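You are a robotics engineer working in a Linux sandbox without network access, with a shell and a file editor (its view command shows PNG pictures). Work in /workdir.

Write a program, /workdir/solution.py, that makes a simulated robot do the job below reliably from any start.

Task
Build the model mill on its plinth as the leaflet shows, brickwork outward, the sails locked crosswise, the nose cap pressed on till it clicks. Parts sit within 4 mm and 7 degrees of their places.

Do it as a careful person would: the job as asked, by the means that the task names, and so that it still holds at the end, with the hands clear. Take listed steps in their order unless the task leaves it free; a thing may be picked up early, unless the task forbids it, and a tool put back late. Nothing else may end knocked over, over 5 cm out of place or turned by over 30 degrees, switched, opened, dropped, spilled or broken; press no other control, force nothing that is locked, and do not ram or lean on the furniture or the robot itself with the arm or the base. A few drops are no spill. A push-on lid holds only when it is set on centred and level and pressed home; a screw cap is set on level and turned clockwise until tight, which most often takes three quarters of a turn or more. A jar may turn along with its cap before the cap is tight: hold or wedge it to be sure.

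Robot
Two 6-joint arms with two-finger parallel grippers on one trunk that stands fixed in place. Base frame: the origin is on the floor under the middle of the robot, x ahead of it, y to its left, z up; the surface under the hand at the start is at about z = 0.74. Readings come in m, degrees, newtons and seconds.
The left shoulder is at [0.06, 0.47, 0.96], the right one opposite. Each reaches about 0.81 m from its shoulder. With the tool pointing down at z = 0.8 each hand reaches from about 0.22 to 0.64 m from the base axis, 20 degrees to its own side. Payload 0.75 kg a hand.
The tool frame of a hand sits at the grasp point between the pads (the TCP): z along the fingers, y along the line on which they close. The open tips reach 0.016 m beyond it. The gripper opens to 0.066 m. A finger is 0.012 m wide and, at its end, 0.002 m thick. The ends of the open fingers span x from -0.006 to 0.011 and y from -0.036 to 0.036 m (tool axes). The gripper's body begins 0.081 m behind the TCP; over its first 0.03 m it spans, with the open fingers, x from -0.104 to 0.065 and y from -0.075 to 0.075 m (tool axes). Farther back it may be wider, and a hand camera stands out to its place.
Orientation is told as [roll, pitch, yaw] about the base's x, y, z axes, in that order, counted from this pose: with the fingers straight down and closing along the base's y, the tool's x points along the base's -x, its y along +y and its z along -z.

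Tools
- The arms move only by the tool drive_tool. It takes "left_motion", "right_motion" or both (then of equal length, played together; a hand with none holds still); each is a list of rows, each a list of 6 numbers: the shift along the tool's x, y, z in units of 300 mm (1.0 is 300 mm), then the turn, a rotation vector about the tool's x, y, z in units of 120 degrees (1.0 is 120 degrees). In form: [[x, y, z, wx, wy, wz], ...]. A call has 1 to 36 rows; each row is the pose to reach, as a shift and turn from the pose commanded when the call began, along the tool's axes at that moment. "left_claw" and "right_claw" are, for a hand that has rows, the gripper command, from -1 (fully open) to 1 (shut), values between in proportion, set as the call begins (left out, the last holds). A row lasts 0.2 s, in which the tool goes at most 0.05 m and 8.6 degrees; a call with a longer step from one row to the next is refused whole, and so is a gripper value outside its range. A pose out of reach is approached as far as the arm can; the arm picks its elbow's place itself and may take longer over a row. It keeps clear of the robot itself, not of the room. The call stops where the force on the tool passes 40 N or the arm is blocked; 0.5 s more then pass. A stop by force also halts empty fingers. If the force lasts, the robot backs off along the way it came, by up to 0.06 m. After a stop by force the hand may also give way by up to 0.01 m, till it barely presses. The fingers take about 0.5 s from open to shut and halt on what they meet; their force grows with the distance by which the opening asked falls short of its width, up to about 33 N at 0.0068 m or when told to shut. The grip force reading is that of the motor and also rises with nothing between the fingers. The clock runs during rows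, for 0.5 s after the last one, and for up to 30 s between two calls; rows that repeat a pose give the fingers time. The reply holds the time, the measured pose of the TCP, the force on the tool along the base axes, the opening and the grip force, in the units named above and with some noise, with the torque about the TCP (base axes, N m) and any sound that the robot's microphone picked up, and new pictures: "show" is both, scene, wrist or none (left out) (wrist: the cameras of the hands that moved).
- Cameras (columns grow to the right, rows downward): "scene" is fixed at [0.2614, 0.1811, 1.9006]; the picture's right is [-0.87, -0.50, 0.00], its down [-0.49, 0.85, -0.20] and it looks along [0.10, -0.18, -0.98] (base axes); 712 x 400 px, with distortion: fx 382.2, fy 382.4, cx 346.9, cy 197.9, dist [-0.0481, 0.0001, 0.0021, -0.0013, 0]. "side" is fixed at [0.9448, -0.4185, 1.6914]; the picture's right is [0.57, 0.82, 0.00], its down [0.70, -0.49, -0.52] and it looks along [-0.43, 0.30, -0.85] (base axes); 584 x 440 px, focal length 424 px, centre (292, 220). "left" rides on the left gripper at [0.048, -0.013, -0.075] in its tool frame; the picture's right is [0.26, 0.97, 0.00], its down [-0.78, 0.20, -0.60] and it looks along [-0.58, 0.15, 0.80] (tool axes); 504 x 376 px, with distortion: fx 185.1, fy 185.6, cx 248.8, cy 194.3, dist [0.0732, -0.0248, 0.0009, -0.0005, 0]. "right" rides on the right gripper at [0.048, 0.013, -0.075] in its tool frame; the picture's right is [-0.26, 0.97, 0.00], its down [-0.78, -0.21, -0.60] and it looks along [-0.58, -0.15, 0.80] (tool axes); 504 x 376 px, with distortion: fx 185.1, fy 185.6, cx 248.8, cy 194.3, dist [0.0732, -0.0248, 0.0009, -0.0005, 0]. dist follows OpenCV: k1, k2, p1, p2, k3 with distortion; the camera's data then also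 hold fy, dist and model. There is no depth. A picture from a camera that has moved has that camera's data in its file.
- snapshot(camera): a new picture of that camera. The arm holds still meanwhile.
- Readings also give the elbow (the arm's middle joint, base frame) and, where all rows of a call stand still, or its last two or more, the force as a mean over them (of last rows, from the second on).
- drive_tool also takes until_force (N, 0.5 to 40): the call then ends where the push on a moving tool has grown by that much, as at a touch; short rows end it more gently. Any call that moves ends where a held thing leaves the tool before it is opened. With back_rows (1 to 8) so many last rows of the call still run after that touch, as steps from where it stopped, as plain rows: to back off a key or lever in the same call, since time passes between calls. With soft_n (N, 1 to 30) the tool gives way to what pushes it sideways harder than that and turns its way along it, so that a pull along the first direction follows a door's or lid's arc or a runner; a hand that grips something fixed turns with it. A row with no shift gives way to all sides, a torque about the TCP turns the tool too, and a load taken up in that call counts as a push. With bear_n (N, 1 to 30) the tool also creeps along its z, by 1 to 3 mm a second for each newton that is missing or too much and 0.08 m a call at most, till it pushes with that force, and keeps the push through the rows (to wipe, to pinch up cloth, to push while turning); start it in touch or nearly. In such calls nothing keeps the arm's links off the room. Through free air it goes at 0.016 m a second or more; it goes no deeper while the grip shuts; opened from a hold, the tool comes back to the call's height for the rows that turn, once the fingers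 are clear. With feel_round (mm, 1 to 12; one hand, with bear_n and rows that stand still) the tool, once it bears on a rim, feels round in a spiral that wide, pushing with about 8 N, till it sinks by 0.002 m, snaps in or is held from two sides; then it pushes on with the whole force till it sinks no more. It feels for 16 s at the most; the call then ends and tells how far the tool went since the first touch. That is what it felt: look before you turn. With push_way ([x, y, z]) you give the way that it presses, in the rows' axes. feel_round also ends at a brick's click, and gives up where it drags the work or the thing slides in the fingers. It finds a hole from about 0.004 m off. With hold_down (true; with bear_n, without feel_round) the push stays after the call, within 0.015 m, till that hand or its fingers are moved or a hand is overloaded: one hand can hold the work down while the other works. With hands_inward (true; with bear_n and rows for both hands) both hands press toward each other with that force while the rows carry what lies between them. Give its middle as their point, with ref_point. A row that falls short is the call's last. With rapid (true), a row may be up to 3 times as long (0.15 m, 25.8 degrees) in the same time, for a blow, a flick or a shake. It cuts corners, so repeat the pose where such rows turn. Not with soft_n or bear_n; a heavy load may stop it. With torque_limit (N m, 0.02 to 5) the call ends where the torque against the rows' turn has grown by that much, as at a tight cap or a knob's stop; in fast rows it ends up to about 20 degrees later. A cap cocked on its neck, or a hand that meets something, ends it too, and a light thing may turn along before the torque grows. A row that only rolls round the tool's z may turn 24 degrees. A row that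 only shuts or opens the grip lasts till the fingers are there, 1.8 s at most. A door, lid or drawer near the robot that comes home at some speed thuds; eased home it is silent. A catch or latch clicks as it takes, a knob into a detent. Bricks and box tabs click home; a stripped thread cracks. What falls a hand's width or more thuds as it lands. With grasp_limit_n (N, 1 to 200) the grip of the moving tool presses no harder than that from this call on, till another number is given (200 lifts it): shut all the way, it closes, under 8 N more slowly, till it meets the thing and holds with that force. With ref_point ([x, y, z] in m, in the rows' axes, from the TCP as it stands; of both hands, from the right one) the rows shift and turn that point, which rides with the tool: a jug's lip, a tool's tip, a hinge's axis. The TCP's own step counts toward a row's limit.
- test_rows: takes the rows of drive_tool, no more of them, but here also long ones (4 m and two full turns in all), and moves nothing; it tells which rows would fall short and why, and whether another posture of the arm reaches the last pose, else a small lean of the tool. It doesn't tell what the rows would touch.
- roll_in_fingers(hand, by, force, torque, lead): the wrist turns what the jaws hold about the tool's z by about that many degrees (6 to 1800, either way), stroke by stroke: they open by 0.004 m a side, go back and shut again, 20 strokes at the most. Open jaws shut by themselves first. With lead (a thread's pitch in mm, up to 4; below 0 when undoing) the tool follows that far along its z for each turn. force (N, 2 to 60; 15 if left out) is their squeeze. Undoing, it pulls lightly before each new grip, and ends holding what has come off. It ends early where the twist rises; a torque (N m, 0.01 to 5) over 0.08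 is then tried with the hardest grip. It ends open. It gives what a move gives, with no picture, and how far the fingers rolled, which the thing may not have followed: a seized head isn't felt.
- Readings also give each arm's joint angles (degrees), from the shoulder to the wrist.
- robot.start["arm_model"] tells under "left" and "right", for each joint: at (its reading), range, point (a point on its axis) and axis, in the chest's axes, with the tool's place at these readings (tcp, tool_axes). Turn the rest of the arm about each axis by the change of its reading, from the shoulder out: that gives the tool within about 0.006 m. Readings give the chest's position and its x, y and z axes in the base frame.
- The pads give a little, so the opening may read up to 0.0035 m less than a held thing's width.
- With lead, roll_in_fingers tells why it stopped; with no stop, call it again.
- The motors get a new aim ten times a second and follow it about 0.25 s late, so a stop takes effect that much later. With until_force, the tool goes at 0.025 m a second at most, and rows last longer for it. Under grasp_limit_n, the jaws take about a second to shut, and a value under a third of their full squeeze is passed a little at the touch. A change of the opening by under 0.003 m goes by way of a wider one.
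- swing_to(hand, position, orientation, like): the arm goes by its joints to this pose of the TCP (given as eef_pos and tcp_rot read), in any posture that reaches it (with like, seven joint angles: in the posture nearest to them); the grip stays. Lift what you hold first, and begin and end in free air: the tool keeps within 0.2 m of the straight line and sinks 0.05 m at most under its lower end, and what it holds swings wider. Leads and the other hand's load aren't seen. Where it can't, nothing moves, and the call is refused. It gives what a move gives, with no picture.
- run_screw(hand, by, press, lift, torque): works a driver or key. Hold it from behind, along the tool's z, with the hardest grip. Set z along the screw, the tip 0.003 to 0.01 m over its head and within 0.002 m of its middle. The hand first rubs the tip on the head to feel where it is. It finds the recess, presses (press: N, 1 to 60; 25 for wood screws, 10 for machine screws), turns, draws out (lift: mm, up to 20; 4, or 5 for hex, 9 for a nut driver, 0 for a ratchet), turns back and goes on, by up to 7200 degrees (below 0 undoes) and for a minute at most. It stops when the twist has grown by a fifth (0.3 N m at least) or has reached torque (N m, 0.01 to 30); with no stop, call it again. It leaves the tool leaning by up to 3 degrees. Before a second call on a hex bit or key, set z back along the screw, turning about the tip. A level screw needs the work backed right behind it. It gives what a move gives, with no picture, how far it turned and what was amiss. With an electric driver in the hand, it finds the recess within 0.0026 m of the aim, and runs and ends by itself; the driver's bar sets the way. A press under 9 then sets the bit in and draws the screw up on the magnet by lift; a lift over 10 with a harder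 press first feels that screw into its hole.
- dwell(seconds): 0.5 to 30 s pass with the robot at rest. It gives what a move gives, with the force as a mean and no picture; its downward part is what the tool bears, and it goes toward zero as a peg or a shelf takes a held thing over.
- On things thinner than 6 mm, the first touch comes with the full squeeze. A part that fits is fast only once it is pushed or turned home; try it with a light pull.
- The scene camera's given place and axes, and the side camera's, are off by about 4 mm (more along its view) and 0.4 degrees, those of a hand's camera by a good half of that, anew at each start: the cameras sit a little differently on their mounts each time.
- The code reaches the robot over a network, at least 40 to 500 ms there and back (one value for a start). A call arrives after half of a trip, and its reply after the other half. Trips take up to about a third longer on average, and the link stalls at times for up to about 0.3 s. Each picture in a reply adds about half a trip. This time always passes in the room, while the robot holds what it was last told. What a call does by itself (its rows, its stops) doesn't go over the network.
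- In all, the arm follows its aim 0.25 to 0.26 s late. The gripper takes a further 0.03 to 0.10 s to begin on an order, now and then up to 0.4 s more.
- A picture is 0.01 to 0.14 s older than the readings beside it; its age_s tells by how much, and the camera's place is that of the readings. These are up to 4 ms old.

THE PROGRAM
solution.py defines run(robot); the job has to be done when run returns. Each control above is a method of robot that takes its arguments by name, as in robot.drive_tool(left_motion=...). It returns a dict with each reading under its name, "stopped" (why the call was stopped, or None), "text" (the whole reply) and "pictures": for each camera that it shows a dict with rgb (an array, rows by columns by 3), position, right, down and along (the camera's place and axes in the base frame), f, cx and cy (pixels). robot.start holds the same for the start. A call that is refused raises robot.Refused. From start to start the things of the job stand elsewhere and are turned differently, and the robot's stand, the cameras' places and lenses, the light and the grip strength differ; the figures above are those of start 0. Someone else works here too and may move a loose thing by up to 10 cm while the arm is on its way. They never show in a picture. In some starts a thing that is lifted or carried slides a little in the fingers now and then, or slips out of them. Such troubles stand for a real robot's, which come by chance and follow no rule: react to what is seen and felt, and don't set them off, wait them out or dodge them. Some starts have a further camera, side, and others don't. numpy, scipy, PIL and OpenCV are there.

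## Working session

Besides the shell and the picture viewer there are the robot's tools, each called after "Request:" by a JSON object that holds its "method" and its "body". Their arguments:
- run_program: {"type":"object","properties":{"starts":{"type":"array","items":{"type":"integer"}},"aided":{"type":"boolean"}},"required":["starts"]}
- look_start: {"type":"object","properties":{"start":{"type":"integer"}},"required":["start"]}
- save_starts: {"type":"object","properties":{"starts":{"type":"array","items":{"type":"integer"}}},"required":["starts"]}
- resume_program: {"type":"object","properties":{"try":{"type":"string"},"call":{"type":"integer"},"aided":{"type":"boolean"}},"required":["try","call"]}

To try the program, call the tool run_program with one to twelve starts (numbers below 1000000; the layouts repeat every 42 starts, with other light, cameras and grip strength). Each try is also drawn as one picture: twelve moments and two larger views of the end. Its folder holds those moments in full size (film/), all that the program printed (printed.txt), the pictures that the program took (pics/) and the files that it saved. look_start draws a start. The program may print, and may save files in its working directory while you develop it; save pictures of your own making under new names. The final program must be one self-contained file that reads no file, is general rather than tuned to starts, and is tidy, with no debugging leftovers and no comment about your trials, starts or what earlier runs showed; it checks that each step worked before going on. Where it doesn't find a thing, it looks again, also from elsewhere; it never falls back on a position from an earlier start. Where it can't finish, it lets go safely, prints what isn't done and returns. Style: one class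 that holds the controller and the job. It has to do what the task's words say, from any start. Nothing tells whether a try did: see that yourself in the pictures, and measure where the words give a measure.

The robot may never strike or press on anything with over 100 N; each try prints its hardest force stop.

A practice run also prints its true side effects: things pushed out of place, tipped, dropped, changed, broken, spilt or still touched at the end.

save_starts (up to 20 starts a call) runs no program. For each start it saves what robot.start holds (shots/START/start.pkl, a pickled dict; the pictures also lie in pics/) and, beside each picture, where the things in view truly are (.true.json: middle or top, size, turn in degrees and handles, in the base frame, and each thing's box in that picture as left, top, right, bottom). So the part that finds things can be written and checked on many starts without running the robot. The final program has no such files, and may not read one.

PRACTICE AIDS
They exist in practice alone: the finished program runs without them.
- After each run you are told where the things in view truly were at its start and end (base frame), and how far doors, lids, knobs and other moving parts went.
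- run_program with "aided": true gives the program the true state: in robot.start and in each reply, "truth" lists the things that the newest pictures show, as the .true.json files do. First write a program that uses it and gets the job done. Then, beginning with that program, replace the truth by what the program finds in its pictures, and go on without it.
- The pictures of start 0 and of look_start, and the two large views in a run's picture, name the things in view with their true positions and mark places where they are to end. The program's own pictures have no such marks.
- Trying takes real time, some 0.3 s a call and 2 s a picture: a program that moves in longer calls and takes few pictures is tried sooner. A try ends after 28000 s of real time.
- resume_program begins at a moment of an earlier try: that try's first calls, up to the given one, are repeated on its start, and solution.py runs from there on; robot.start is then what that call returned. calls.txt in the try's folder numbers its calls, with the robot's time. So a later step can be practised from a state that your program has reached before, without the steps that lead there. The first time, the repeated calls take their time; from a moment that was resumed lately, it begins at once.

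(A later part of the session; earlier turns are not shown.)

View /workdir/tmp/a.png

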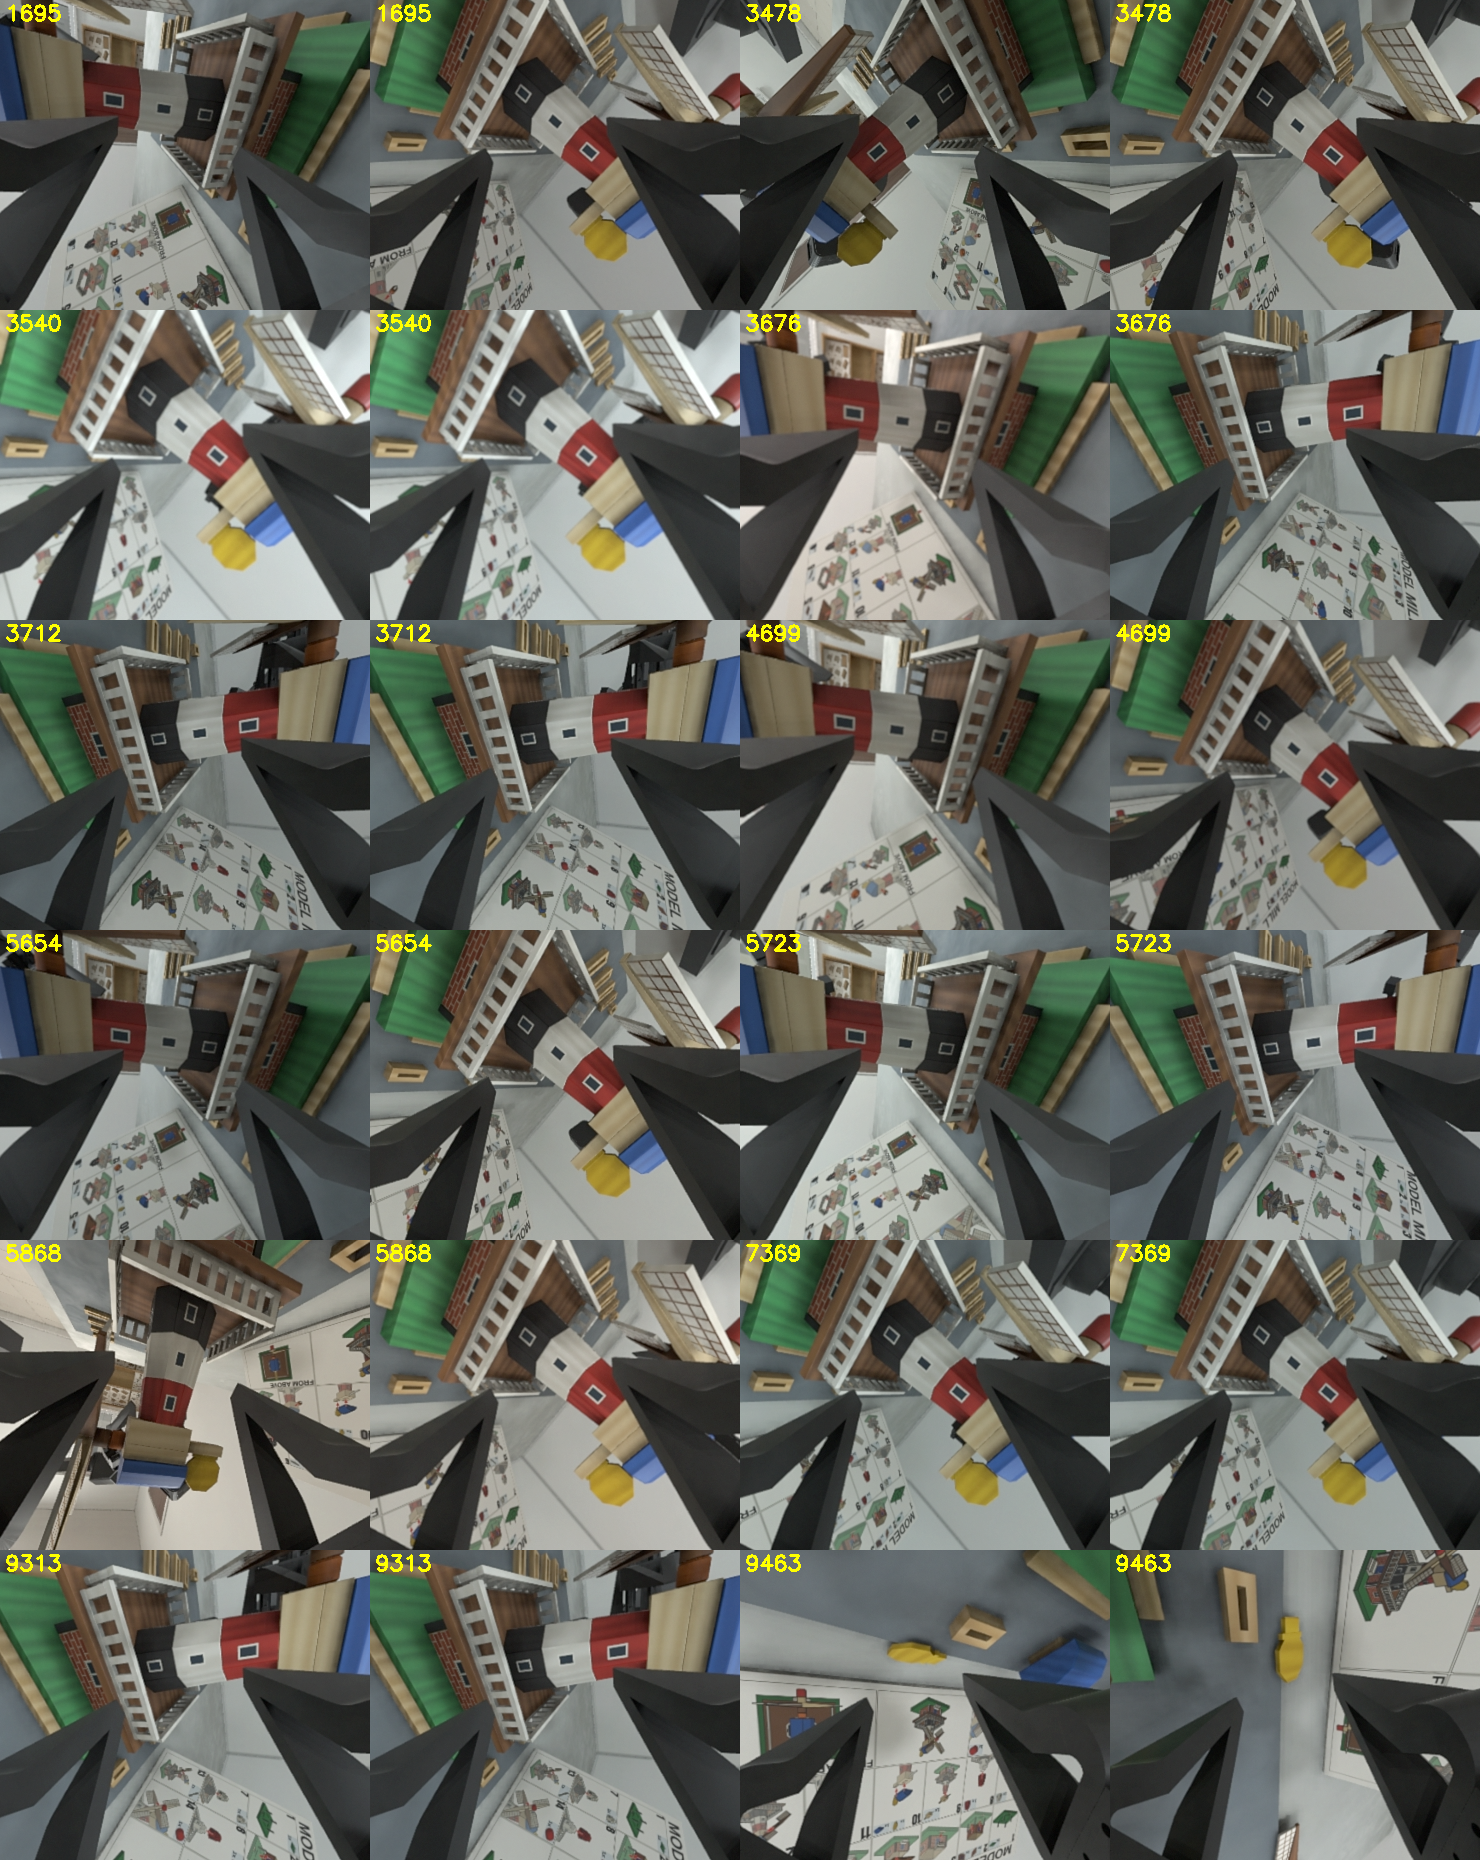

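View /workdir/runs/034_start9463/film.png

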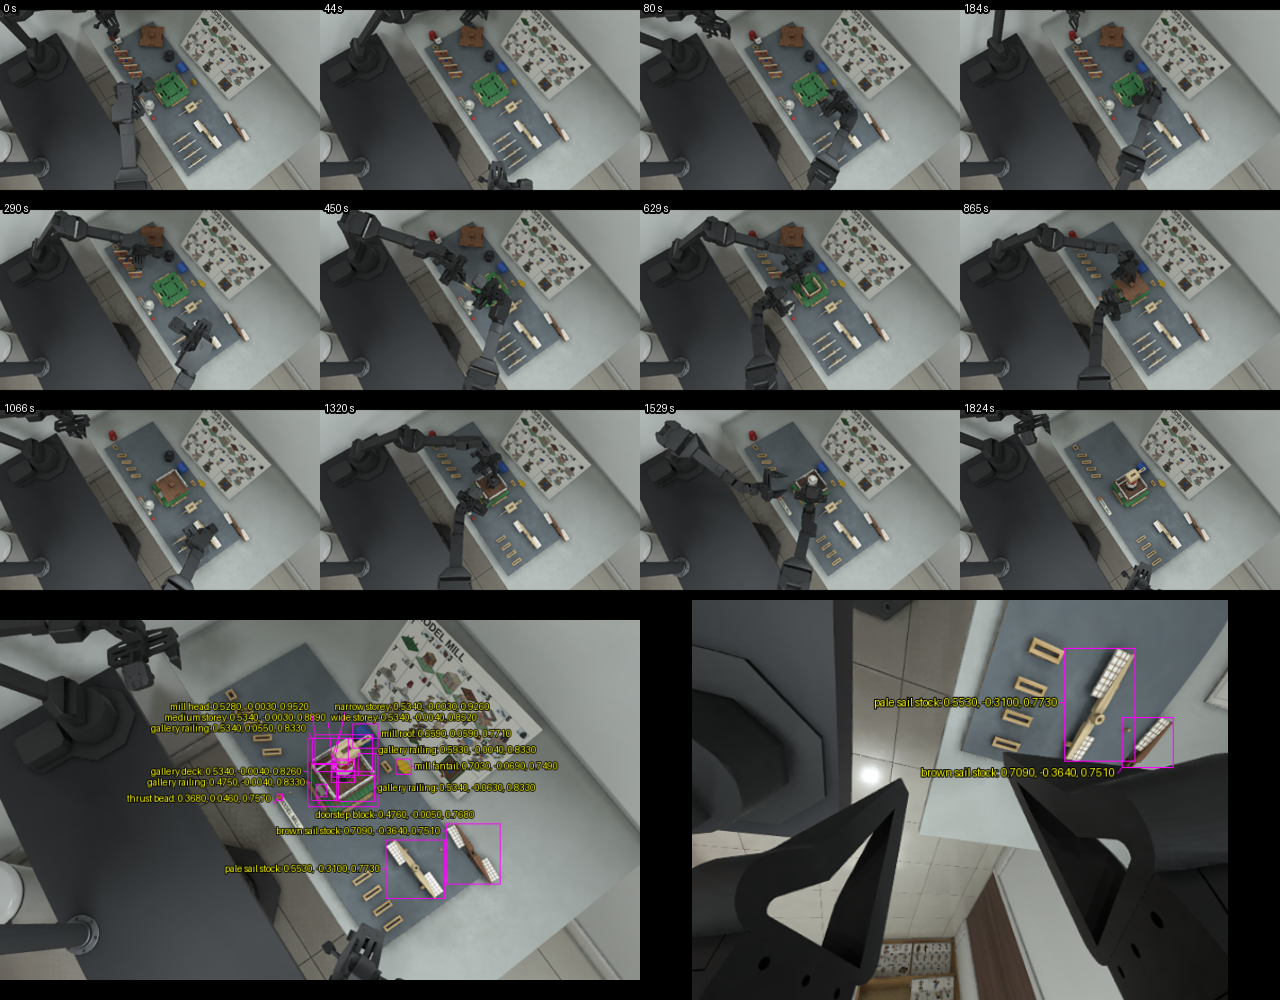

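```bash
cd /workdir && cat src/j_job.py
```

```text
    # ------------------------------------------------------------ seating a part

    @staticmethod
    def on_shaft(step):
        return step.seat[2, 2] < 0.5

    def misfit(self, step, thing):
        """The twist from the seat to the part; a turn about the shaft counts for the light sail alone."""
        seat, frame = self.seat(step), self.where(thing)
        if self.on_shaft(step) and step.name != "light sail":
            frame = pose(frame[:3, 3], turn_onto(seat[:3, 2], frame[:3, 2]) @ seat[:3, :3])
        return twist_between(seat, frame)

    def sits(self, step, thing):
        """Whether the part is seen in its place; on the shaft it has more play."""
        self.relabel_for(step, thing)
        allowed = spread(4.2, 10) if self.on_shaft(step) else spread(3.5, 6.5)
        fast = self.clicked or step is not self.steps[-1]
        return fast and np.linalg.norm((self.misfit(step, thing) / allowed).reshape(2, 3), axis=1).max() < 1

    def take_aim(self, work):
        """Notes where the seat is and how the part is held. A part on the shaft may be rocking the mill,
        so the seat then stays where it was, and only its turn is renewed."""
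        seat, thing = self.seat(work.step), work.thing
        if self.threaded(thing):
            turned_like = seat if work.step.name == "light sail" else self.where(thing)
            seat = frames_of(work.seat[:3, 3], turned_like[:3, 1], work.seat[:3, 2])
        work.seat, work.grip = seat, inverse(thing.value)

    @staticmethod
    def seating(work, height):
        """The tool's pose that holds the part so far before its seat."""
        return work.seat @ pose(Z * height) @ work.aside @ work.grip

    def post_watcher(self, work, space):
        """Sets the other hand's camera across the working hand's line of sight, and elsewhere than at the last attempt."""
        watcher, thing, threading = self.other(work.arm), work.thing, self.on_shaft(work.step)
        point = carry(work.seat, Z * thing.model.entry)
        if threading:
            point = carry(self.built["head"].value, SHAFT_TIP + 15 * MM * X)
        own, last = (unit(self.where(arm.camera)[:3, 3] - point) for arm in (work.arm, watcher))

        def dislike(ways):
            across = 2 * (ways[:, 2] - 0.3) ** 2 + 10 * (ways @ work.seat[:3, 2] + 0.35) ** 2 + 10 * (ways @ own) ** 4
            return (across if threading else self.off_broadside(thing, ways)) + 4 * (work.arm.wear > 1) * (ways @ last) ** 4

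        if self.look_on(watcher, point, dislike, max(thing.model.radius, 25 * MM * threading), space):
            work.cameras.append(watcher.camera)

    def watch(self, work, cameras, touched=1.0):
        """Looks at the part and at what it is to sit on, which may have been rocked; tells whether it was seen.
        If the part seems to have slid in the fingers, their own camera has a look too."""
        thing, before, own = work.thing, work.thing.value, work.arm.camera
        bases = [self.built[work.step.base]] + [self.built["dark sail"] for _ in range(work.step.name == "light sail")]
        for part in self.built.values():
            self.unsettle(part, spread(0.25, 0.35) * touched * (1 + 3 * (part.freedom is THREADED)))
        self.unsettle(thing, spread(0.5, 1.2))
        views = {camera: self.look(camera, *bases, thing) for camera in cameras}
        if thing.holder and cameras[-1] is not own and apart(thing.value, before)[0] > 2.5 * MM:
            self.unsettle(thing, spread(0.5, 1.2))
            views[own] = self.look(own, *bases, thing)
        if thing.holder and len(views) == 2:
            self.check_grip(thing, *map(views.get, work.cameras))
        return max(view.scores.get(thing, 0) for view in views.values()) > SURE

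    def review(self, work, cameras):
        """Takes aim anew after a look, and makes sure that the part can still be seated if it has swung in the fingers."""
        arm, thing, before = work.arm, work.thing, work.grip
        self.watch(work, cameras)
        self.take_aim(work)
        if apart(before, work.grip)[1] > 4 * DEG and not self.threaded(thing):
            if self.seating_costs(arm, work.step, thing, work.grip[None], arm.width)[0, 0] > 50:
                raise Trouble(f"the {work.step.name} has swung in the fingers")
        arm.way_back = self.seating(work, thing.model.entry + HOVER)

    def gauge(self, work):
        """The part's misfit after a push, as seen from the side; on the shaft it takes both cameras."""
        self.watch(work, work.cameras[::-1][:1 + self.on_shaft(work.step)], 2)
        self.report("saw", work)  # DEV
        return self.misfit(work.step, work.thing)

    def push(self, work, start, end, vigour=0):
        """Moves the part from one height to the other, rubbing it to and fro so that it slips in.
        The arm yields outward as it presses, so it aims a little inward, and learns from its misses."""
        arm, threading, count = work.arm, self.on_shaft(work.step), 3 + int(abs(start - end) / (4 * MM) + 27 * vigour)
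        _, outward, axis = frames_of(0 * Z, work.seat[:3, 3] - arm.shoulder, work.seat[:3, 2])[:3, :3].T
        tools = np.array([self.seating(work, height) for height in np.linspace(start, end, count)])
        self.rub(arm, shifted(tools, work.lead - 0.8 * MM * outward * max(vigour, threading)), axis, vigour)
        self.report(f"pushed {vigour}", work)  # DEV
        miss, gain = carry(tools[-1], PINCH) - carry(arm.tool, PINCH), 0.35 * (not vigour) if threading else 0.25 * vigour
        work.lead = np.clip(work.lead + gain * (miss - axis * (miss @ axis)), -1.5 * MM, 1.5 * MM)

    def line_up(self, work, gate):
        """Holds the part just before the gate, after a look at it there; tells whether the arm got it there."""
        self.settle(work.arm, self.seating(work, gate.height + 5 * MM), 2.5 * MM)
        self.review(work, work.cameras)
        self.settle(work.arm, self.seating(work, gate.height + 2.5 * MM), 0.8 * MM, work.seat[:3, 2])
        self.report("lined", work)  # DEV
        return np.linalg.norm((inverse(work.seat) @ self.where(work.thing))[:2, 3]) < 3.5 * MM

    def pass_gate(self, work, gate):
        """Lines the part up and tries it lightly, each time a little differently, until it goes in."""
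        for attempt, vigour in zip(range(8), itertools.cycle(gate.vigours)):
            work.aside = nudged(np.eye(4), self.random.normal(0, attempt * spread(0.06 * (X + Y), 0.07 * Z)))
            if not self.line_up(work, gate):
                continue
            aim = gate.height - gate.depth
            self.push(work, aim + 2.5 * MM if vigour else gate.height + MM, aim, vigour)
            misfit = self.gauge(work)
            if 1.2 * MM < gate.height - misfit[2] < THROUGH:
                self.push(work, aim, aim - 3 * MM, 0.4 * vigour)
                misfit = self.gauge(work)
            level = self.on_shaft(work.step) or abs(misfit[4]) < 4 * DEG
            if gate.height - misfit[2] > THROUGH and np.linalg.norm(misfit[:2]) < 3.5 * MM and level:
                work.aside, work.lead = nudged(np.eye(4), twist_between(np.eye(4), work.aside) / 2), work.lead / 2
                return
        raise Trouble(f"the {work.step.name} does not go in")

    def press_home(self, work):
        """Slides the part on, stretch by stretch; where it sticks, the hand eases off and then rubs it on.
        On the shaft it gives up sooner, since a part that sticks there takes the tower along."""
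        height, stalls, threading = self.misfit(work.step, work.thing)[2], 0, self.on_shaft(work.step)
        for _ in range(14):
            stretch = (10 if threading else 14) * MM / (1 + bool(stalls))
            self.push(work, height - MM, max(height - stretch, -(2 + stalls) * MM), 0.2 * stalls)
            height, before = self.gauge(work)[2], height
            if height < (2 + 0.5 * stalls) * MM:
                return
            stalls = (stalls + 1) * (height > before - 3 * MM)
            if stalls:
                self.settle(work.arm, self.seating(work, height + MM), MM)
            if stalls > (2 if threading else 4):
                break
        raise Trouble(f"the {work.step.name} does not go home")

    def square_up(self, arm, step, thing, force=0):
        """Turns and shifts a part of the tower, within its play, toward where the leaflet has it, with up to so much force."""
        frame, start, most = self.where(thing), arm.tool, spread(1.5 * (X + Y), 15 * Z)
        twist = np.clip(twist_between(frame, self.drawn_place(step)), -most, most)
        if np.abs(twist / spread(1.4, 1.2)).max() > 1:
            self.glide(arm, nudged(frame, twist) @ inverse(frame) @ start, push=force * frame[:3, :3] @ twist[:3] / most[0])
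        for part in self.with_riders(thing) if not thing.holder else ():
            part.value = arm.tool @ inverse(start) @ part.value

    def brace(self, arm):
        """Takes hold of the head."""
        head, other = self.built["head"], self.other(arm)
        tools, widths, costs = tools_for(BRACES, 10)
        slants = np.array([0, -9, 9, -18, 18]) * DEG
        tools = np.array([makeshift(tools, widths, slant, (costs == 0) * widths * abs(np.sin(slant)) / 2) for slant in slants])
        costs = costs + self.reach_costs(arm, head, head.value @ tools, widths, 0 * Z) + (slants[:, None] / (3 * DEG)) ** 2
        fine = np.isfinite(costs)
        if fine.any():
            balls = self.arm_balls(arm, self.postures(arm, head.value @ tools[fine]), WIDEST)
            costs[fine] += 99 * (least_gap(balls, self.body(other)) < 5 * MM)
        self.brace_costs = costs  # DEV
        if not costs.min() < 99:
            raise Trouble("the head cannot be held")
        best = np.unravel_index(costs.argmin(), costs.shape)
        self.close_on(arm, head, tools[best], widths[best[1]])

    def squeeze(self, arms, tools, before, after):
        """Has the hands push against each other, going from one force and common shift to the next."""
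        motions = {}
        for arm, tool, sign in zip(arms, tools, (1, -1)):
            leverage = sign * tool[:3, :3] @ tool_rates(joint_frames(0, arm.joints))[:3]
            aims = motions[arm] = []
            for force, shift in (before + (after - before) * share for share in (0.3, 0.6, 0.9, 1, 1, 1)):
                way = np.tanh(force @ leverage / 0.15) * (sign > 0)
                aims.append(self.aim_for(arm, self.postures(arm, shifted(tool, shift)), way, sign * force))
            if not np.isfinite(aims).all():
                raise Trouble(f"the {arm.name} arm does not reach that far")
        rows = {f"{arm.name}_motion": [(twist_between(arm.commanded, aim) / spread(300, 120)).tolist() for aim in aims]
                for arm, aims in motions.items()}
        reply = self.robot.drive_tool(**rows)
        for arm in arms:
            arm.commanded = motions[arm][-1]
        self.check_move(reply, arms)

    def click(self, work):
        """Presses the cap on, harder and harder until it clicks, while the other hand takes up the push.
        If nothing is heard, a light pull shows whether it is fast."""
        arm, helper = work.arm, self.other(work.arm)
        self.settle(arm, self.seating(work, self.misfit(work.step, work.thing)[2]), MM)
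        self.brace(helper)
        tools, state = [arm.tool, helper.tool], np.zeros((2, 3))
        line = unit(carry(tools[1], PINCH) - carry(tools[0], PINCH))
        for force in (2, 4, 6, 8, 10, 12, 14, 17, 20, 23, 26):
            state, before = np.array([line * force, state[1] - 0.8 * (helper.tool - tools[1])[:3, 3]]), state
            self.squeeze([arm, helper], tools, before, state)
            self.report(f"squeeze {force} {state[1] / MM}", work)  # DEV
            if self.clicked or apart(inverse(tools[1]) @ tools[0], inverse(helper.tool) @ arm.tool)[0] > 14 * MM:
                break
        self.squeeze([arm, helper], tools, state, state / 2)
        self.squeeze([arm, helper], tools, state / 2, state * 0)
        self.report("squeeze 0", work)  # DEV
        if not self.clicked:
            self.glide(arm, self.seating(work, 14 * MM), 4 * MM)
            self.clicked = self.gauge(work)[2] < 3 * MM
            if not self.clicked:
                raise Trouble("the nose cap did not click")
        self.let_go(arm)
        self.watch(work, work.cameras[:1], 2)
        self.square_up(helper, self.step_named("head"), self.built["head"])
        self.let_go(helper)

    def fit(self, step, thing):
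        """Seats a held part while the other hand's camera looks on from the side."""
        arm, model = thing.holder, thing.model
        work = Record(step=step, thing=thing, arm=arm, cameras=[arm.camera], seat=self.seat(step), aside=np.eye(4), lead=0 * Z)
        self.take_aim(work)
        arm.wear, self.clicked = arm.wear + 1, self.clicked and self.threaded(thing)
        hover, home = (self.seating(work, height) for height in (model.entry + HOVER, 0))
        space = self.make_room(arm, [hover, home, home @ pose(-Z * STANDOFF)])
        if not self.depth_in(step, thing):
            self.travel(arm, self.postures(arm, hover))
        arm.way_back = hover
        self.post_watcher(work, space)
        self.unsettle(thing, SLACKS[1] / 2)
        self.review(work, work.cameras[::-1])
        for gate in model.gates:
            if gate.height - self.misfit(step, thing)[2] < THROUGH:
                self.pass_gate(work, gate)
        if step is self.steps[-1]:
            self.click(work)
        else:
            self.press_home(work)
            if any(later.base == step.name for later in self.steps):
                self.square_up(arm, step, thing)
            self.let_go(arm)
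        self.unsettle(thing, spread(1, 1 + 2 * self.on_shaft(step)))
        seen = self.watch(work, work.cameras, 2)
        self.report("left", work)  # DEV
        if not (seen and self.sits(step, thing)):
            raise Trouble(f"the {step.name} does not sit in its place")

    # ------------------------------------------------------------ truing the mill

    def reckon_anew(self):
        """Starts the estimate of the whole mill afresh, for its foot has long been out of sight."""
        head = self.built["head"]
        from_head = inverse(head.value)
        self.put(self.plinth, self.mat.value @ PLINTH_ON_MAT, spread(0, 0))
        for step in self.steps:
            part = self.built[step.name]
            frame = head.value @ from_head @ part.value if self.on_shaft(step) else self.seat(step)
            self.redefine(part, frame, 0 * self.rates(part))
        for part in self.built.values():
            self.unsettle(part, spread((0.5, 0.5, 0.2), (0.1, 0.1, 1)))
        self.unsettle_mat(2)

    def worst_offset(self, camera):
        """Looks at the whole mill, and tells how far aside of its drawn place a part stands at the most."""
        deck, head = self.built["deck"], self.built["head"]
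        self.unsettle(deck, spread((1.5, 1.5, 0.2), (0.1, 0.1, 1)))
        self.unsettle(head, spread((1, 1, 0.3), (0.5, 0.5, 2)))
        view = self.look(camera, self.plinth, deck, head)
        if min(view.scores.get(part, 0) for part in (self.plinth, deck, head)) < SURE:
            raise Trouble("the mill is not seen well")
        offsets = [self.drawn_place(step) - self.built[step.name].value for step in self.steps if not self.on_shaft(step)]
        return np.linalg.norm(np.array(offsets)[:, :2, 3], axis=1).max()

    def face_mill(self, arm):
        """Turns the hand's camera on the whole mill from the hand's side."""
        side = unit(np.array([-0.2, arm.side, 0.5]) + self.random.normal(0, 0.1 * self.failures, 3))
        self.look_on(arm, self.middle(self.built["wide storey"]) + side * 40 * MM, lambda ways: -20 * ways @ side, 0)

    def stand_true(self):
        """The pushes may have shifted the tower within its play; if a look shows that, the head is held and drawn back."""
        helper, watcher = self.arms[::-1] if self.failures % 2 else self.arms
        self.reckon_anew()
        for arm in (helper, watcher):
            self.face_mill(arm)
        self.worst_offset(helper.camera)
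        if self.worst_offset(watcher.camera) < 2.6 * MM:
            return
        self.brace(helper)
        for _ in range(4):
            self.worst_offset(watcher.camera)
            self.square_up(helper, self.step_named("head"), self.built["head"], 0.4)
        self.let_go(helper)
        if self.worst_offset(watcher.camera) > 3.5 * MM:
            raise Trouble("the tower stands off the middle of the plinth")

    # ------------------------------------------------------------ the job

    def recover(self, trouble):
        """Draws the hands back from whatever they were at, an empty one first."""
        print(f"Trying again: {trouble}.")
        self.unsettle_mat(3)
        for part in self.built.values():
            self.unsettle(part, spread(0.4, 0.8))
        for arm in sorted(self.arms, key=lambda arm: bool(arm.load)):
            with contextlib.suppress(Trouble, self.robot.Refused):
                if arm.load and self.threaded(arm.load):
                    self.let_go(arm)
                elif arm.way_back is not None:
                    self.back_off(arm)

    def attempt(self, action, tries):
        for self.failures in range(tries):
            try:
                action()
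                return True
            except (Trouble, self.robot.Refused, ValueError, IndexError, cv2.error) as trouble:
                self.recover(trouble)
        return False

    def left_in_seat(self, step):
        """The part that an earlier attempt left in the step's seat, if a new look shows that it sits well."""
        for thing in self.loose_parts(step):
            if thing.known and not thing.holder and self.depth_in(step, thing):
                self.inspect(thing)
                if self.sits(step, thing):
                    return thing
        return None

    def add(self, step):
        thing = self.left_in_seat(step)
        if not thing:
            self.look_ahead(step)
            thing = self.fetch(step)
            self.fit(step, thing)
        self.built[step.name] = thing
        thing.base, thing.freedom = self.built[step.base], THREADED if self.on_shaft(step) else 1

    def withdraw(self):
        """Lays down what is still held and takes the hands away."""
        for arm in self.arms:
            if arm.load:
                self.attempt(lambda: arm.load and self.park(arm.load), 3)
        for arm in self.arms:
            self.attempt(lambda: self.go_home(arm), 3)

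    def build(self):
        tasks = [("the survey", self.survey, 3)]
        tasks += [(f"the {step.name}", functools.partial(self.add, step), 10) for step in self.steps]
        tasks += [("truing the tower", self.stand_true, 3)]
        while tasks and self.attempt(*tasks[0][1:]):
            del tasks[0]
        self.withdraw()
        print(f"Not done: {', '.join(task[0] for task in tasks)}." if tasks else "The mill is built.")
```

```bash
cd /workdir && cat src/i_handling.py src/h_plan.py
```

```text
    # ------------------------------------------------------------ handling

    def relabel(self, thing, likeness):
        """Takes a like-looking turn of the thing for its pose."""
        self.redefine(thing, thing.value @ likeness, adjoint(inverse(likeness)) @ self.rates(thing))

    def relabel_for(self, step, thing):
        """Takes the like-looking turn that is nearest to the step's seat."""
        seat, frame = self.seat(step), self.where(thing)
        self.relabel(thing, min(thing.model.likenesses, key=lambda likeness: apart(seat, frame @ likeness)[1]))

    def make_room(self, arm, tools):
        """Sends the other arm home if it is near where this one is to work; gives the balls of that space."""
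        other = self.other(arm)
        space = self.arm_balls(arm, self.postures(arm, np.array(tools)), WIDEST, self.load_balls(arm)).reshape(-1, 4)
        if not least_gap(self.body(other), space) > 20 * MM:
            self.go_home(other)
        return space

    def inspect(self, thing):
        """Looks at a loose part from two sides and works out anew how it lies; its holders and seats are the likeliest."""
        spot, views, seen_from = self.middle(thing), [], np.zeros(3)
        distances = np.array([0.06, 0.1, 0.15]) + thing.model.radius
        painted = thing.value[:3, :3] @ thing.model.patches[0][0][1] if thing.model.patches else np.zeros(3)

        def dislike(ways):
            return 8 * (ways[:, 2] - 0.75) ** 2 + 6 * (ways @ seen_from) ** 2 - 2 * np.abs(ways @ painted)

        for arm in sorted(self.arms * 2, key=lambda arm: np.linalg.norm(arm.shoulder - spot)):
            if len(views) < 2 and self.face(arm, spot, distances, dislike):
                views.append(self.look(arm.camera))
                seen_from = unit(views[-1].pose[:3, 3] - spot)
        if views:
            homes = [self.mat.value @ holder for holder in thing.holders] + [self.seat(step) for step in self.open_steps(thing)]
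            homes = [home for home in homes if np.linalg.norm(carry(home, thing.model.centre) - spot) < 20 * MM]
            at_home = [self.judge(thing, home, spread(1, 1.5), views) for home in homes]
            choices = [(score + 0.1, frame) for score, frame in at_home]
            choices += [self.judge(thing, thing.value, spread(2, 4), views), self.identify(thing, spot, views)]
            score, frame = max(choices, key=lambda choice: choice[0])
            self.inspected = score, views, thing.value  # DEV
            rejections = sum(np.linalg.norm(spot - old) < 15 * MM for old in thing.false_spots)
            if score < SURE + 0.05 - 0.06 * min(rejections + 2 * self.threaded(thing), 2):
                thing.known = False
                thing.false_spots.append(spot)
                raise Trouble(f"the {thing.name} is not where it was seen")
            self.put(thing, frame, spread(1.5, 2))
            self.study_again(views, thing)

    def locate(self, thing):
        """Makes sure where a loose part is and how it lies; if it is not where it was seen, it is searched for."""
        for _ in range(3):
            if not thing.known:
                self.search(thing)
            with contextlib.suppress(Trouble):
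                return self.inspect(thing)
        raise Trouble(f"the {thing.name} was not found")

    def close_on(self, arm, thing, tool, width, squeeze=FULL_SQUEEZE):
        """Brings the open hand to a pose on a thing, guided by its camera, and shuts it."""
        def goal(back):
            return self.where(thing) @ tool @ pose(-Z * back)

        arm.width = width
        if not thing.holder and thing not in self.built.values():
            self.make_room(arm, [goal(0), goal(STANDOFF)])
        self.set_gap(arm, opening(width))
        self.travel(arm, self.postures(arm, goal(STANDOFF)))
        arm.way_back, planned = arm.tool, goal(0)
        for back, within in ((STANDOFF / 2, 2 * MM), (0, 2 * MM), (0, 1.2 * MM)):
            score = self.look(arm.camera, thing).scores.get(thing, 1)
            if back and score < (DOUBTFUL if thing.holder else SURE - 0.05) or apart(planned, goal(0))[0] > 8 * MM:
                thing.doubts += 1
                raise Trouble(f"the {thing.name} is not where the hand is")
            self.settle(arm, goal(back), within)
        self.set_gap(arm, 0, grasp_limit_n=squeeze)
        self.gripped = arm.gap  # DEV
        if not max(width - 5 * MM, EMPTY_GAP) < arm.gap < width + 8 * MM:
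            thing.doubts += 1
            raise Trouble(f"the fingers missed the {thing.name}")

    def take(self, arm, thing, grasp):
        """Takes a thing from where it lies, or from the other hand."""
        tool, width, slant = grasp
        giver, way_out = thing.holder, self.way_out(thing)
        may_jam = slant and width < THIN and self.in_holder(thing)
        self.close_on(arm, thing, tool, width, 5 + 2 * self.failures if may_jam else FULL_SQUEEZE)
        self.hand_to(thing, arm)
        arm.way_back = None
        if giver:
            self.let_go(giver)
        else:
            self.draw_out(arm, way_out, may_jam)
        if may_jam:
            self.set_gap(arm, 0, grasp_limit_n=FULL_SQUEEZE)
        self.take_stock(arm, slant)

    def draw_out(self, arm, way, may_jam):
        """Frees the held thing. If it does not follow a light pull, it is worked loose, or failing that let go."""
        start, thing = arm.tool, arm.load
        for vigour in (0, 0.7, 1, 1)[bool(may_jam):] if self.in_holder(thing) else ():
            lengths = np.linspace((arm.tool - start)[2, 3] + MM, 14 * MM, 3 + int(24 * vigour))
            self.rub(arm, np.array([shifted(start, Z * length) for length in lengths]), Z, vigour, pull=2.5 * Z * vigour)
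            self.say("  drawn", vigour, (arm.tool - start)[:3, 3] / MM)  # DEV
            if (arm.tool - start)[2, 3] > 11.5 * MM:
                break
        else:
            if self.in_holder(thing):
                self.let_go(arm)
                raise Trouble(f"the {thing.name} sticks in its holder")
        self.glide(arm, shifted(start, way), 6 * MM)
        self.unsettle_mat(0.7)

    def take_stock(self, arm, slant):
        """Finds how the thing sits in the fingers, which centre it and may have turned it square."""
        thing, view = arm.load, self.snapshot(arm.camera)
        self.unsettle(thing, spread(1.2, (2 + abs(slant) / DEG / 4, 3, 2)) / SLIDING)
        if slant:
            pivot = pose(PINCH - Z * arm.width * abs(np.sin(slant)) / 2)
            guesses = [pivot @ pose(turn=X * slant * share) @ inverse(pivot) @ thing.value for share in (0, 0.5, 1)]
            thing.value = max(guesses, key=lambda guess: self.judge(thing, arm.tool @ guess, spread(2, 4), [view])[0])
        self.study(view, thing)

    def check_grip(self, thing, own, side):
        """If the picture from its own hand or that from the side does not bear out how a part is held, that is worked
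        out anew from both: it may sit askew, or have swung round in the fingers."""
        def best_of(guesses, views, slack):
            strays = self.straying(thing, slack)
            fits = [align(thing.model, [self.sight(view, thing.holder.tool @ guess, thing) for view in views],
                          strays @ strays.T, self.random) for guess in guesses]
            return max(((fit.score, guess @ fit.move) for fit, guess in zip(fits, guesses)), key=lambda choice: choice[0])

        if min(own.scores.get(thing, 1), side.scores.get(thing, 1)) < SURE + 0.1:
            own.pose = self.where(own.camera)
            _, guess = best_of([swung(turn) @ thing.value for turn in range(-40, 41, 8)], [side], spread(3, 4))
            _, guess = best_of([guess @ place(x) for x in range(-24, 25, 6)], [side], spread(3, 4))
            score, value = best_of([guess, thing.value] * 3, [own, side], spread(1.5, 3) / SLIDING)
            self.checked = score, best_of([thing.value], [own, side], spread(0.5, 1))[0], value  # DEV
            leap = np.linalg.norm(carry(value - thing.value, thing.model.corners), axis=1).max()
            if score > max(best_of([thing.value], [own, side], spread(0.5, 1))[0], SURE - 0.1) + 0.02 + leap / (400 * MM):
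                self.redefine(thing, value, 0 * self.rates(thing))
                self.unsettle(thing, spread(0.7, 1.5) / SLIDING)
                for view in (side, own):
                    view.pose = self.where(view.camera)
                    view.scores[thing] = self.track(view, thing, needed=DOUBTFUL).score

    def let_go(self, arm):
        """Eases off, opens the fingers and draws the hand back."""
        self.follow(arm, [arm.joints])
        if arm.load:
            self.hand_to(arm.load, None)
        arm.way_back = arm.tool @ pose(-Z * STANDOFF)
        self.back_off(arm)

    def back_off(self, arm):
        """Goes back the way the hand came, as far as that is within reach."""
        if not arm.load:
            self.set_gap(arm, opening(arm.width))
        twist, arm.way_back = twist_between(arm.tool, arm.way_back), None
        postures = self.postures(arm, np.array([nudged(arm.tool, twist * share) for share in np.linspace(0, 1, 6)[1:]]))
        self.follow(arm, [*postures[np.isfinite(postures).all(1)]] or [arm.joints])

    def look_on(self, arm, point, dislike, size, space=None):
        """Turns the camera of a free hand on what the other hand holds, or is about to seat."""
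        self.set_gap(arm, WIDEST)
        return self.face(arm, point, np.array([0.07, 0.1, 0.15]) + min(size, 50 * MM), dislike, space)

    @staticmethod
    def off_broadside(thing, ways):
        """The cost of looking at a held thing from these directions rather than at its broad side."""
        return 8 * (ways[:, 2] - 0.4) ** 2 - 4 * np.abs(ways @ thing.holder.tool[:3, 1])

    def change_grasp(self, thing, frame, taking):
        """Hands the thing over at the given pose, or else lays it down there."""
        arm, other = thing.holder, self.other(thing.holder)
        goal = frame @ inverse(thing.value)
        self.go_home(other)
        self.travel(arm, self.postures(arm, goal if taking else shifted(goal, Z * LIFT)))
        view = self.look(arm.camera, thing)
        if taking:
            if self.look_on(other, self.middle(thing), lambda ways: self.off_broadside(thing, ways), thing.model.radius):
                self.unsettle(thing, SLACKS[1])
                self.check_grip(thing, view, self.look(other.camera, thing))
            self.take(other, thing, taking)
        else:
            arm.way_back = arm.tool
            self.glide(arm, frame @ inverse(thing.value), 6 * MM)
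            self.let_go(arm)
            self.put(thing, come_to_rest(thing.model, frame, lambda points: self.ground(points, thing)), spread(3, 5))

    def in_holder(self, thing):
        spots = [carry(self.mat.value @ holder, thing.model.centre) for holder in thing.holders]
        return any(np.linalg.norm(spot - self.middle(thing)) < 5 * MM for spot in spots)

    def loose_parts(self, step):
        return [thing for thing in self.parts if thing.model is step.model and thing not in self.built.values()]

    def pick_up(self, step, parking=False):
        """Takes up one of the parts that suit the step, a stray one first."""
        things = self.loose_parts(step)
        for thing in things:
            if thing.doubts or not (thing.known and self.in_holder(thing)):
                self.locate(thing)
        strays = [thing for thing in things if not self.in_holder(thing)]
        _, thing, arm, grasp = self.choose_pick(step, strays or things, parking)
        if not thing:
            raise Trouble(f"no grasp was found for the {step.name}")
        self.take(arm, thing, grasp)
        return thing

    def fetch(self, step):
        """Gets the step's part into a hand that can seat it; a grasp with which that has failed counts for less."""
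        for _ in range(8):
            thing = self.arms[0].load or self.arms[1].load or self.pick_up(step)
            arm = thing.holder
            if self.threaded(thing):
                self.relabel_for(step, thing)
                return thing
            costs = self.seating_costs(arm, step, thing, inverse(thing.value)[None], arm.width) + 4 * arm.wear
            change = self.choose_change(step, thing) if costs.min() > PASSING + 2 else (np.inf,)
            if change[0] + 1 < costs.min():
                self.change_grasp(thing, *change[1:])
            elif np.isfinite(costs.min()):
                self.relabel(thing, inverse(step.model.likenesses[costs.argmin()]))
                return thing
            else:
                break
        raise Trouble(f"the {step.name} cannot be seated as it is held")

    def park(self, thing):
        """Lays a held part down where it can be had when its turn comes."""
        step = self.steps[self.parts.index(thing)]
        with self.with_mill_before(step):
            _, frame, _ = self.choose_change(step, thing, parking=True)
        if frame is None:
            raise Trouble(f"there is no room for the {thing.name}")
        self.change_grasp(thing, frame, None)

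    def look_ahead(self, step):
        """Checks on the loose parts that are lost or in doubt, and moves those that the mill would hem in."""
        for arm in self.arms:
            if arm.load and arm.load.model is step.model:
                return
            if arm.load:
                self.park(arm.load)
        for later, thing in zip(self.steps, self.parts):
            if thing not in self.built.values() and (thing.doubts > 2 if thing.known else thing.moves_left):
                thing.moves_left -= not thing.known
                self.locate(thing)
            if thing.known and thing.moves_left and self.steps.index(later) > self.steps.index(step):
                at_first, at_its_turn = self.taking_costs(later, thing)
                if at_its_turn < max(6, at_first + 4):
                    thing.moves_left = 0
                elif np.isinf(at_first) or self.choose_pick(later, [thing], parking=True)[1]:
                    thing.moves_left -= 1
                    self.park(self.pick_up(later, parking=True))

    # ------------------------------------------------------------ planning

    def step_named(self, name):
        return next(step for step in self.steps if step.name == name)

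    def seat(self, step):
        """Where the step's part belongs; the light sail goes crosswise to the dark one, however that has turned."""
        base = self.where(self.built[step.base]) if step.base in self.built else self.seat(self.step_named(step.base))
        seat = base @ step.seat
        if step.name == "light sail" and "dark sail" in self.built:
            return frames_of(seat[:3, 3], -self.built["dark sail"].value[:3, 0], seat[:3, 2])
        return seat

    def drawn_place(self, step):
        """Where the leaflet has the step's part, whatever play there is in the parts below."""
        return (self.plinth.value if step.base == "plinth" else self.drawn_place(self.step_named(step.base))) @ step.seat

    def depth_in(self, step, thing):
        """How far the thing has entered the step's seat; nought if it is elsewhere."""
        x, y, z = carry(inverse(self.seat(step)), self.middle(thing)) - thing.model.centre
        return max(thing.model.entry - z, 0) * (np.hypot(x, y) < 6 * MM and z > -5 * MM)

    def threaded(self, thing):
        """Whether the thing stays on the shaft by itself."""
        if "head" not in self.built:
            return False
        x, y, z = carry(inverse(self.built["head"].value) @ self.where(thing), thing.model.balance) - SHAFT_TIP
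        return np.hypot(y, z) < 6 * MM and (3 * MM < x < 60 * MM or self.clicked and thing is self.parts[-1])

    def open_steps(self, thing):
        """The steps whose seats are ready for the thing."""
        return [step for step in self.steps
                if step.model is thing.model and step.base in self.built and step.name not in self.built]

    def way_out(self, thing):
        """The shift that frees a part from where it lies, or from a seat in which it sits amiss.
        Nothing is drawn off the shaft, for the mill would come along."""
        for step in self.open_steps(thing):
            if self.depth_in(step, thing):
                return self.seat(step)[:3, 2] * (self.depth_in(step, thing) + HOVER) * (not self.threaded(thing))
        return Z * LIFT

    def reach_costs(self, arm, thing, tools, widths, way):
        """The cost of having the hand on the thing at these poses, with room to back off and to shift the given way."""
        stations = tools, tools @ pose(-Z * STANDOFF), shifted(tools, way / 2), shifted(tools, way)
        postures = self.postures(arm, np.array(stations))
        costs = posture_cost(postures).max(0) + 0.4 * (1 + tools[..., 2, 2]) + 0.2 * np.abs(postures[0, ..., 3])
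        fine = np.isfinite(costs) & (np.ptp(postures, axis=0).max(-1) < 50 * DEG)
        costs[~fine] = np.inf
        costs += self.failures * self.random.random(costs.shape)
        if fine.any():
            balls = self.arm_balls(arm, postures[:, fine], opening(np.broadcast_to(widths, fine.shape)[fine]))
            costs[fine] += crowding(self.clearance(balls[..., None, :], [thing], 24 * MM), balls).max(0)
        return costs

    def seating_costs(self, arm, step, thing, tools, widths):
        """The cost of seating the thing with these grasps; it is higher where a small slip would put the seat out of reach."""
        seat = self.seat(step)
        tools, way = seat @ thing.model.likenesses[:, None] @ tools, seat[:3, 2] * (thing.model.entry + HOVER)
        slipped = self.postures(arm, np.array([tools @ place(z=3) @ swung(turn) for turn in (-4, 4)]))
        return self.reach_costs(arm, thing, tools, widths, way) + 1.5 * np.isinf(posture_cost(slipped)).sum(0)

    def costs_to_go(self, step, thing, changes, parking=False):
        """For each arm and grasp, the cost of seating the thing with at most so many changes of grasp."""
        model, grasps = thing.model, grasps_of(thing.model)
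        costs = np.array([self.seating_costs(arm, step, thing, grasps.tools, grasps.widths).min(0) for arm in self.arms])
        costs += grasps.costs
        if changes and grasps.passing is None:
            grasps.passing = np.array([passing_costs(model, *grasp).min(0) for grasp in zip(grasps.tools, grasps.widths)])
            grasps.down, grasps.up = (next(laying_costs(model, grasps.tools, grasps.widths, down)) for down in (True, False))
        for _ in range(changes):
            by_laying = (grasps.down.min(1) + (grasps.up.min(1) + costs.min(0)).min(1, keepdims=True)).min(0)
            costs = np.minimum(np.minimum(costs, by_laying), (grasps.passing + costs[::-1, None]).min(2))
        return np.array([by_laying] * 2) if parking else costs

    def cheapest_pick(self, things, to_go):
        """The best way to take up one of the like things: cost, thing, arm and grasp (tool's pose, width, slant)."""
        likenesses, grasps = things[0].model.likenesses, grasps_of(things[0].model)
        best = np.inf, None, None, None
        choices = itertools.product(zip(MAKESHIFTS, grasps.extras), things, zip(self.arms, to_go))
        for (how, extras), thing, (arm, more) in choices:
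            costs = extras + grasps.costs + more
            worth = costs < best[0]
            if worth.any():
                tools = makeshift(likenesses[:, None] @ grasps.tools, grasps.widths, *how)[:, worth]
                widths = grasps.widths[worth]
                costs = costs[worth] + self.reach_costs(arm, thing, self.where(thing) @ tools, widths, self.way_out(thing))
                index = np.unravel_index(costs.argmin(), costs.shape)
                if costs[index] < best[0]:
                    best = costs[index], thing, arm, (tools[index], widths[index[1]], how[0])
        return best

    def choose_pick(self, step, things, parking=False):
        best = (np.inf,) if parking else self.cheapest_pick(things, self.costs_to_go(step, things[0], 0))
        if best[0] > PASSING + 2:
            best = self.cheapest_pick(things, self.costs_to_go(step, things[0], 3, parking))
        self.plan_cost = best[0], 0  # DEV
        return best

    @contextlib.contextmanager
    def with_mill_before(self, step, without=()):
        """Plans as if the mill stood as it will when the step's turn comes, and the given things were gone."""
        room, gone = self.room, [thing for thing in without if thing.known]
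        self.room = room + [(earlier.model, self.seat(earlier)) for earlier in self.steps[:self.steps.index(step)]]
        for thing in gone:
            thing.known = False
        try:
            yield
        finally:
            self.room = room
            for thing in gone:
                thing.known = True

    def taking_costs(self, step, thing):
        """The cost of taking the step's part from where it lies, once the earlier parts are out of the way:
        before the mill is begun, and at the part's turn."""
        costs = []
        for stage in (self.steps[0], step):
            with self.with_mill_before(stage, self.parts[:self.steps.index(step)]):
                costs.append(self.cheapest_pick([thing], (0, 0))[0])
        return costs

    def free_spots(self, thing, radius):
        """Places on the mat with so much room round them, the nearer ones first."""
        reach = MAT_HALF - radius - 15 * MM
        spots = carry(self.mat.value, level_grid(*zip(-reach, reach), 15 * MM).reshape(-1, 3))
        patch = level_grid(*[span(2 * radius + 20 * MM)] * 2, 8 * MM).reshape(-1, 3) + Z * 6 * MM
        patch = patch[np.linalg.norm(patch, axis=1) < radius + 12 * MM]
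        spots = spots[self.clearance(np.insert(spots[:, None] + patch, 3, 0, 2), [thing]) > 5 * MM]
        chosen = []
        for spot in spots[np.argsort(np.linalg.norm(spots[:, :2] - [0.3, 0], axis=1))]:
            if all(np.linalg.norm(spot - other) > 50 * MM for other in chosen):
                chosen.append(spot)
        return np.reshape(chosen[:20], (-1, 3))

    def lowest_release(self, thing):
        """For a part that cannot be laid down as it is held: the pose over the mat from which it has least far to fall."""
        arm, corners = thing.holder, np.insert(carry(thing.value, thing.model.corners), 3, 2 * MM, 1)
        tools = centred_at(thing.model, self.free_spots(thing, 35 * MM), ANY_TURNS) @ inverse(thing.value)
        lifts = self.mat.value[2, 3] + MM - (hand_at(tools, opening(arm.width), corners) @ [0, 0, 1, -1]).min(-1)
        tools = shifted(tools, np.outer(lifts, Z))
        costs = 99 + lifts / (3 * MM) + self.reach_costs(arm, thing, tools, arm.width, Z * LIFT)
        for k in np.argsort(costs)[:np.isfinite(costs).sum()]:
            if self.clearance(hand_at(tools[k], arm.width, self.load_balls(arm)), [thing]) > -MM:
                return costs[k], tools[k] @ thing.value, None
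        return np.inf, None, None

    def cheapest_change(self, thing, costs, leaving, taking, way):
        """The best of the poses at which one grasp leaves the thing and one of those priced in `costs` takes it:
        cost, pose, and the new grasp."""
        giver, grasps, best = thing.holder, grasps_of(thing.model), (np.inf, None, None)
        giving = self.reach_costs(giver, thing, leaving @ inverse(thing.value), giver.width, way)
        leaving, taking, giving = leaving[giving < 6], taking[giving < 6], giving[giving < 6]
        for index in zip(*np.unravel_index(np.argsort(costs, None)[:30 * bool(len(giving))], costs.shape)):
            if costs[index] + giving.min() + 1.5 < best[0]:
                tool, width = thing.model.likenesses[index[1]] @ grasps.tools[index[2]], grasps.widths[index[2]]
                both = costs[index] + giving + self.reach_costs(self.arms[index[0]], thing, taking @ tool, width, way)
                if both.min() < best[0]:
                    best = both.min(), leaving[both.argmin()], (tool, width, 0)
        return best

    def choose_change(self, step, thing, parking=False):
        """How to get a better grasp on a held thing: the cost, its pose for the change, and the other hand's
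        grasp on it there, or None if it is to be laid down."""
        model, grasps, giver = thing.model, grasps_of(thing.model), thing.holder
        held, to_go = inverse(thing.value), self.costs_to_go(step, thing, 2)[:, None]
        passing, best = passing_costs(model, held, giver.width) + to_go, (np.inf, None, None)
        passing[self.arms.index(giver)] = np.inf
        if np.isfinite(passing.min()) and not parking:
            frames = centred_at(model, carry(self.mat.value, MEETING_PLACES), ANY_TURNS)
            best = self.cheapest_change(thing, passing, frames, frames, 0 * Z)
        downs, ups = laying_costs(model, held[None], giver.width, True)
        laying = [down.min() + up + grasps.costs + to_go for down, up in zip(downs, grasps.up)]
        for k in np.argsort([costs.min() for costs in laying]):
            if laying[k].min() < best[0]:
                likeness, spots, rest = downs[k].argmin(), self.free_spots(thing, model.radius), model.rests[k]
                flat, tilted = (rest @ tilt @ model.likenesses[likeness, :3, :3]
                                for tilt in (np.eye(3), turn_onto(ups[k, likeness, 0], rest[2])))
                hand = (hand_at(shifted(held, -model.centre), opening(giver.width)) @ np.r_[tilted[2], -1]).min()
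                low, high = (-((model.corners - model.centre) @ turn[2]).min() for turn in (flat, tilted))
                high = np.clip(MM - hand, high, high + LET_FALL + 2 * MM)
                leaving = centred_at(model, spots + Z * high, spins(24)[:, :3, :3] @ tilted)
                taking = centred_at(model, spots + Z * (low + 2 * MM), spins(24)[:, :3, :3] @ flat)
                cost, frame, _ = self.cheapest_change(thing, laying[k], leaving, taking, Z * LIFT)
                best = min(best, (cost, frame, None), key=lambda choice: choice[0])
        return best if np.isfinite(best[0]) else self.lowest_release(thing)
```

```bash
cd /workdir && ls runs/034_start9463/film; ls runs/034_start9463/pics | grep -v json | grep -E "scene|side" | tr '\n' ' '; echo; ls runs/034_start9463/pics | wc -l; head -20 runs/034_start9463/calls.txt | cut -c1-200; wc -l runs/034_start9463/calls.txt
```

```text
00_0s.png
01_44s.png
02_80s.png
03_184s.png
04_290s.png
05_450s.png
06_629s.png
07_865s.png
08_1066s.png
09_1320s.png
10_1529s.png
11_1824s.png
000_scene.png 000_side.png 009_scene.png 010_scene.png 011_side.png 012_scene.png 013_side.png 134_scene.png 135_side.png 859_scene.png 860_side.png 
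658
1 1.4 s swing_to
2 1.6 s snapshot
3 4.3 s drive_tool
4 5.2 s swing_to
5 5.4 s snapshot
6 8.3 s drive_tool
7 10.1 s drive_tool
8 10.3 s snapshot
9 11.0 s snapshot
10 11.4 s snapshot
11 12.9 s snapshot
12 13.3 s snapshot
13 17.0 s drive_tool
14 18.4 s drive_tool
15 18.6 s snapshot
16 22.8 s drive_tool
17 23.0 s snapshot
18 29.2 s drive_tool
19 29.4 s snapshot
20 33.7 s drive_tool
989 runs/034_start9463/calls.txt
```

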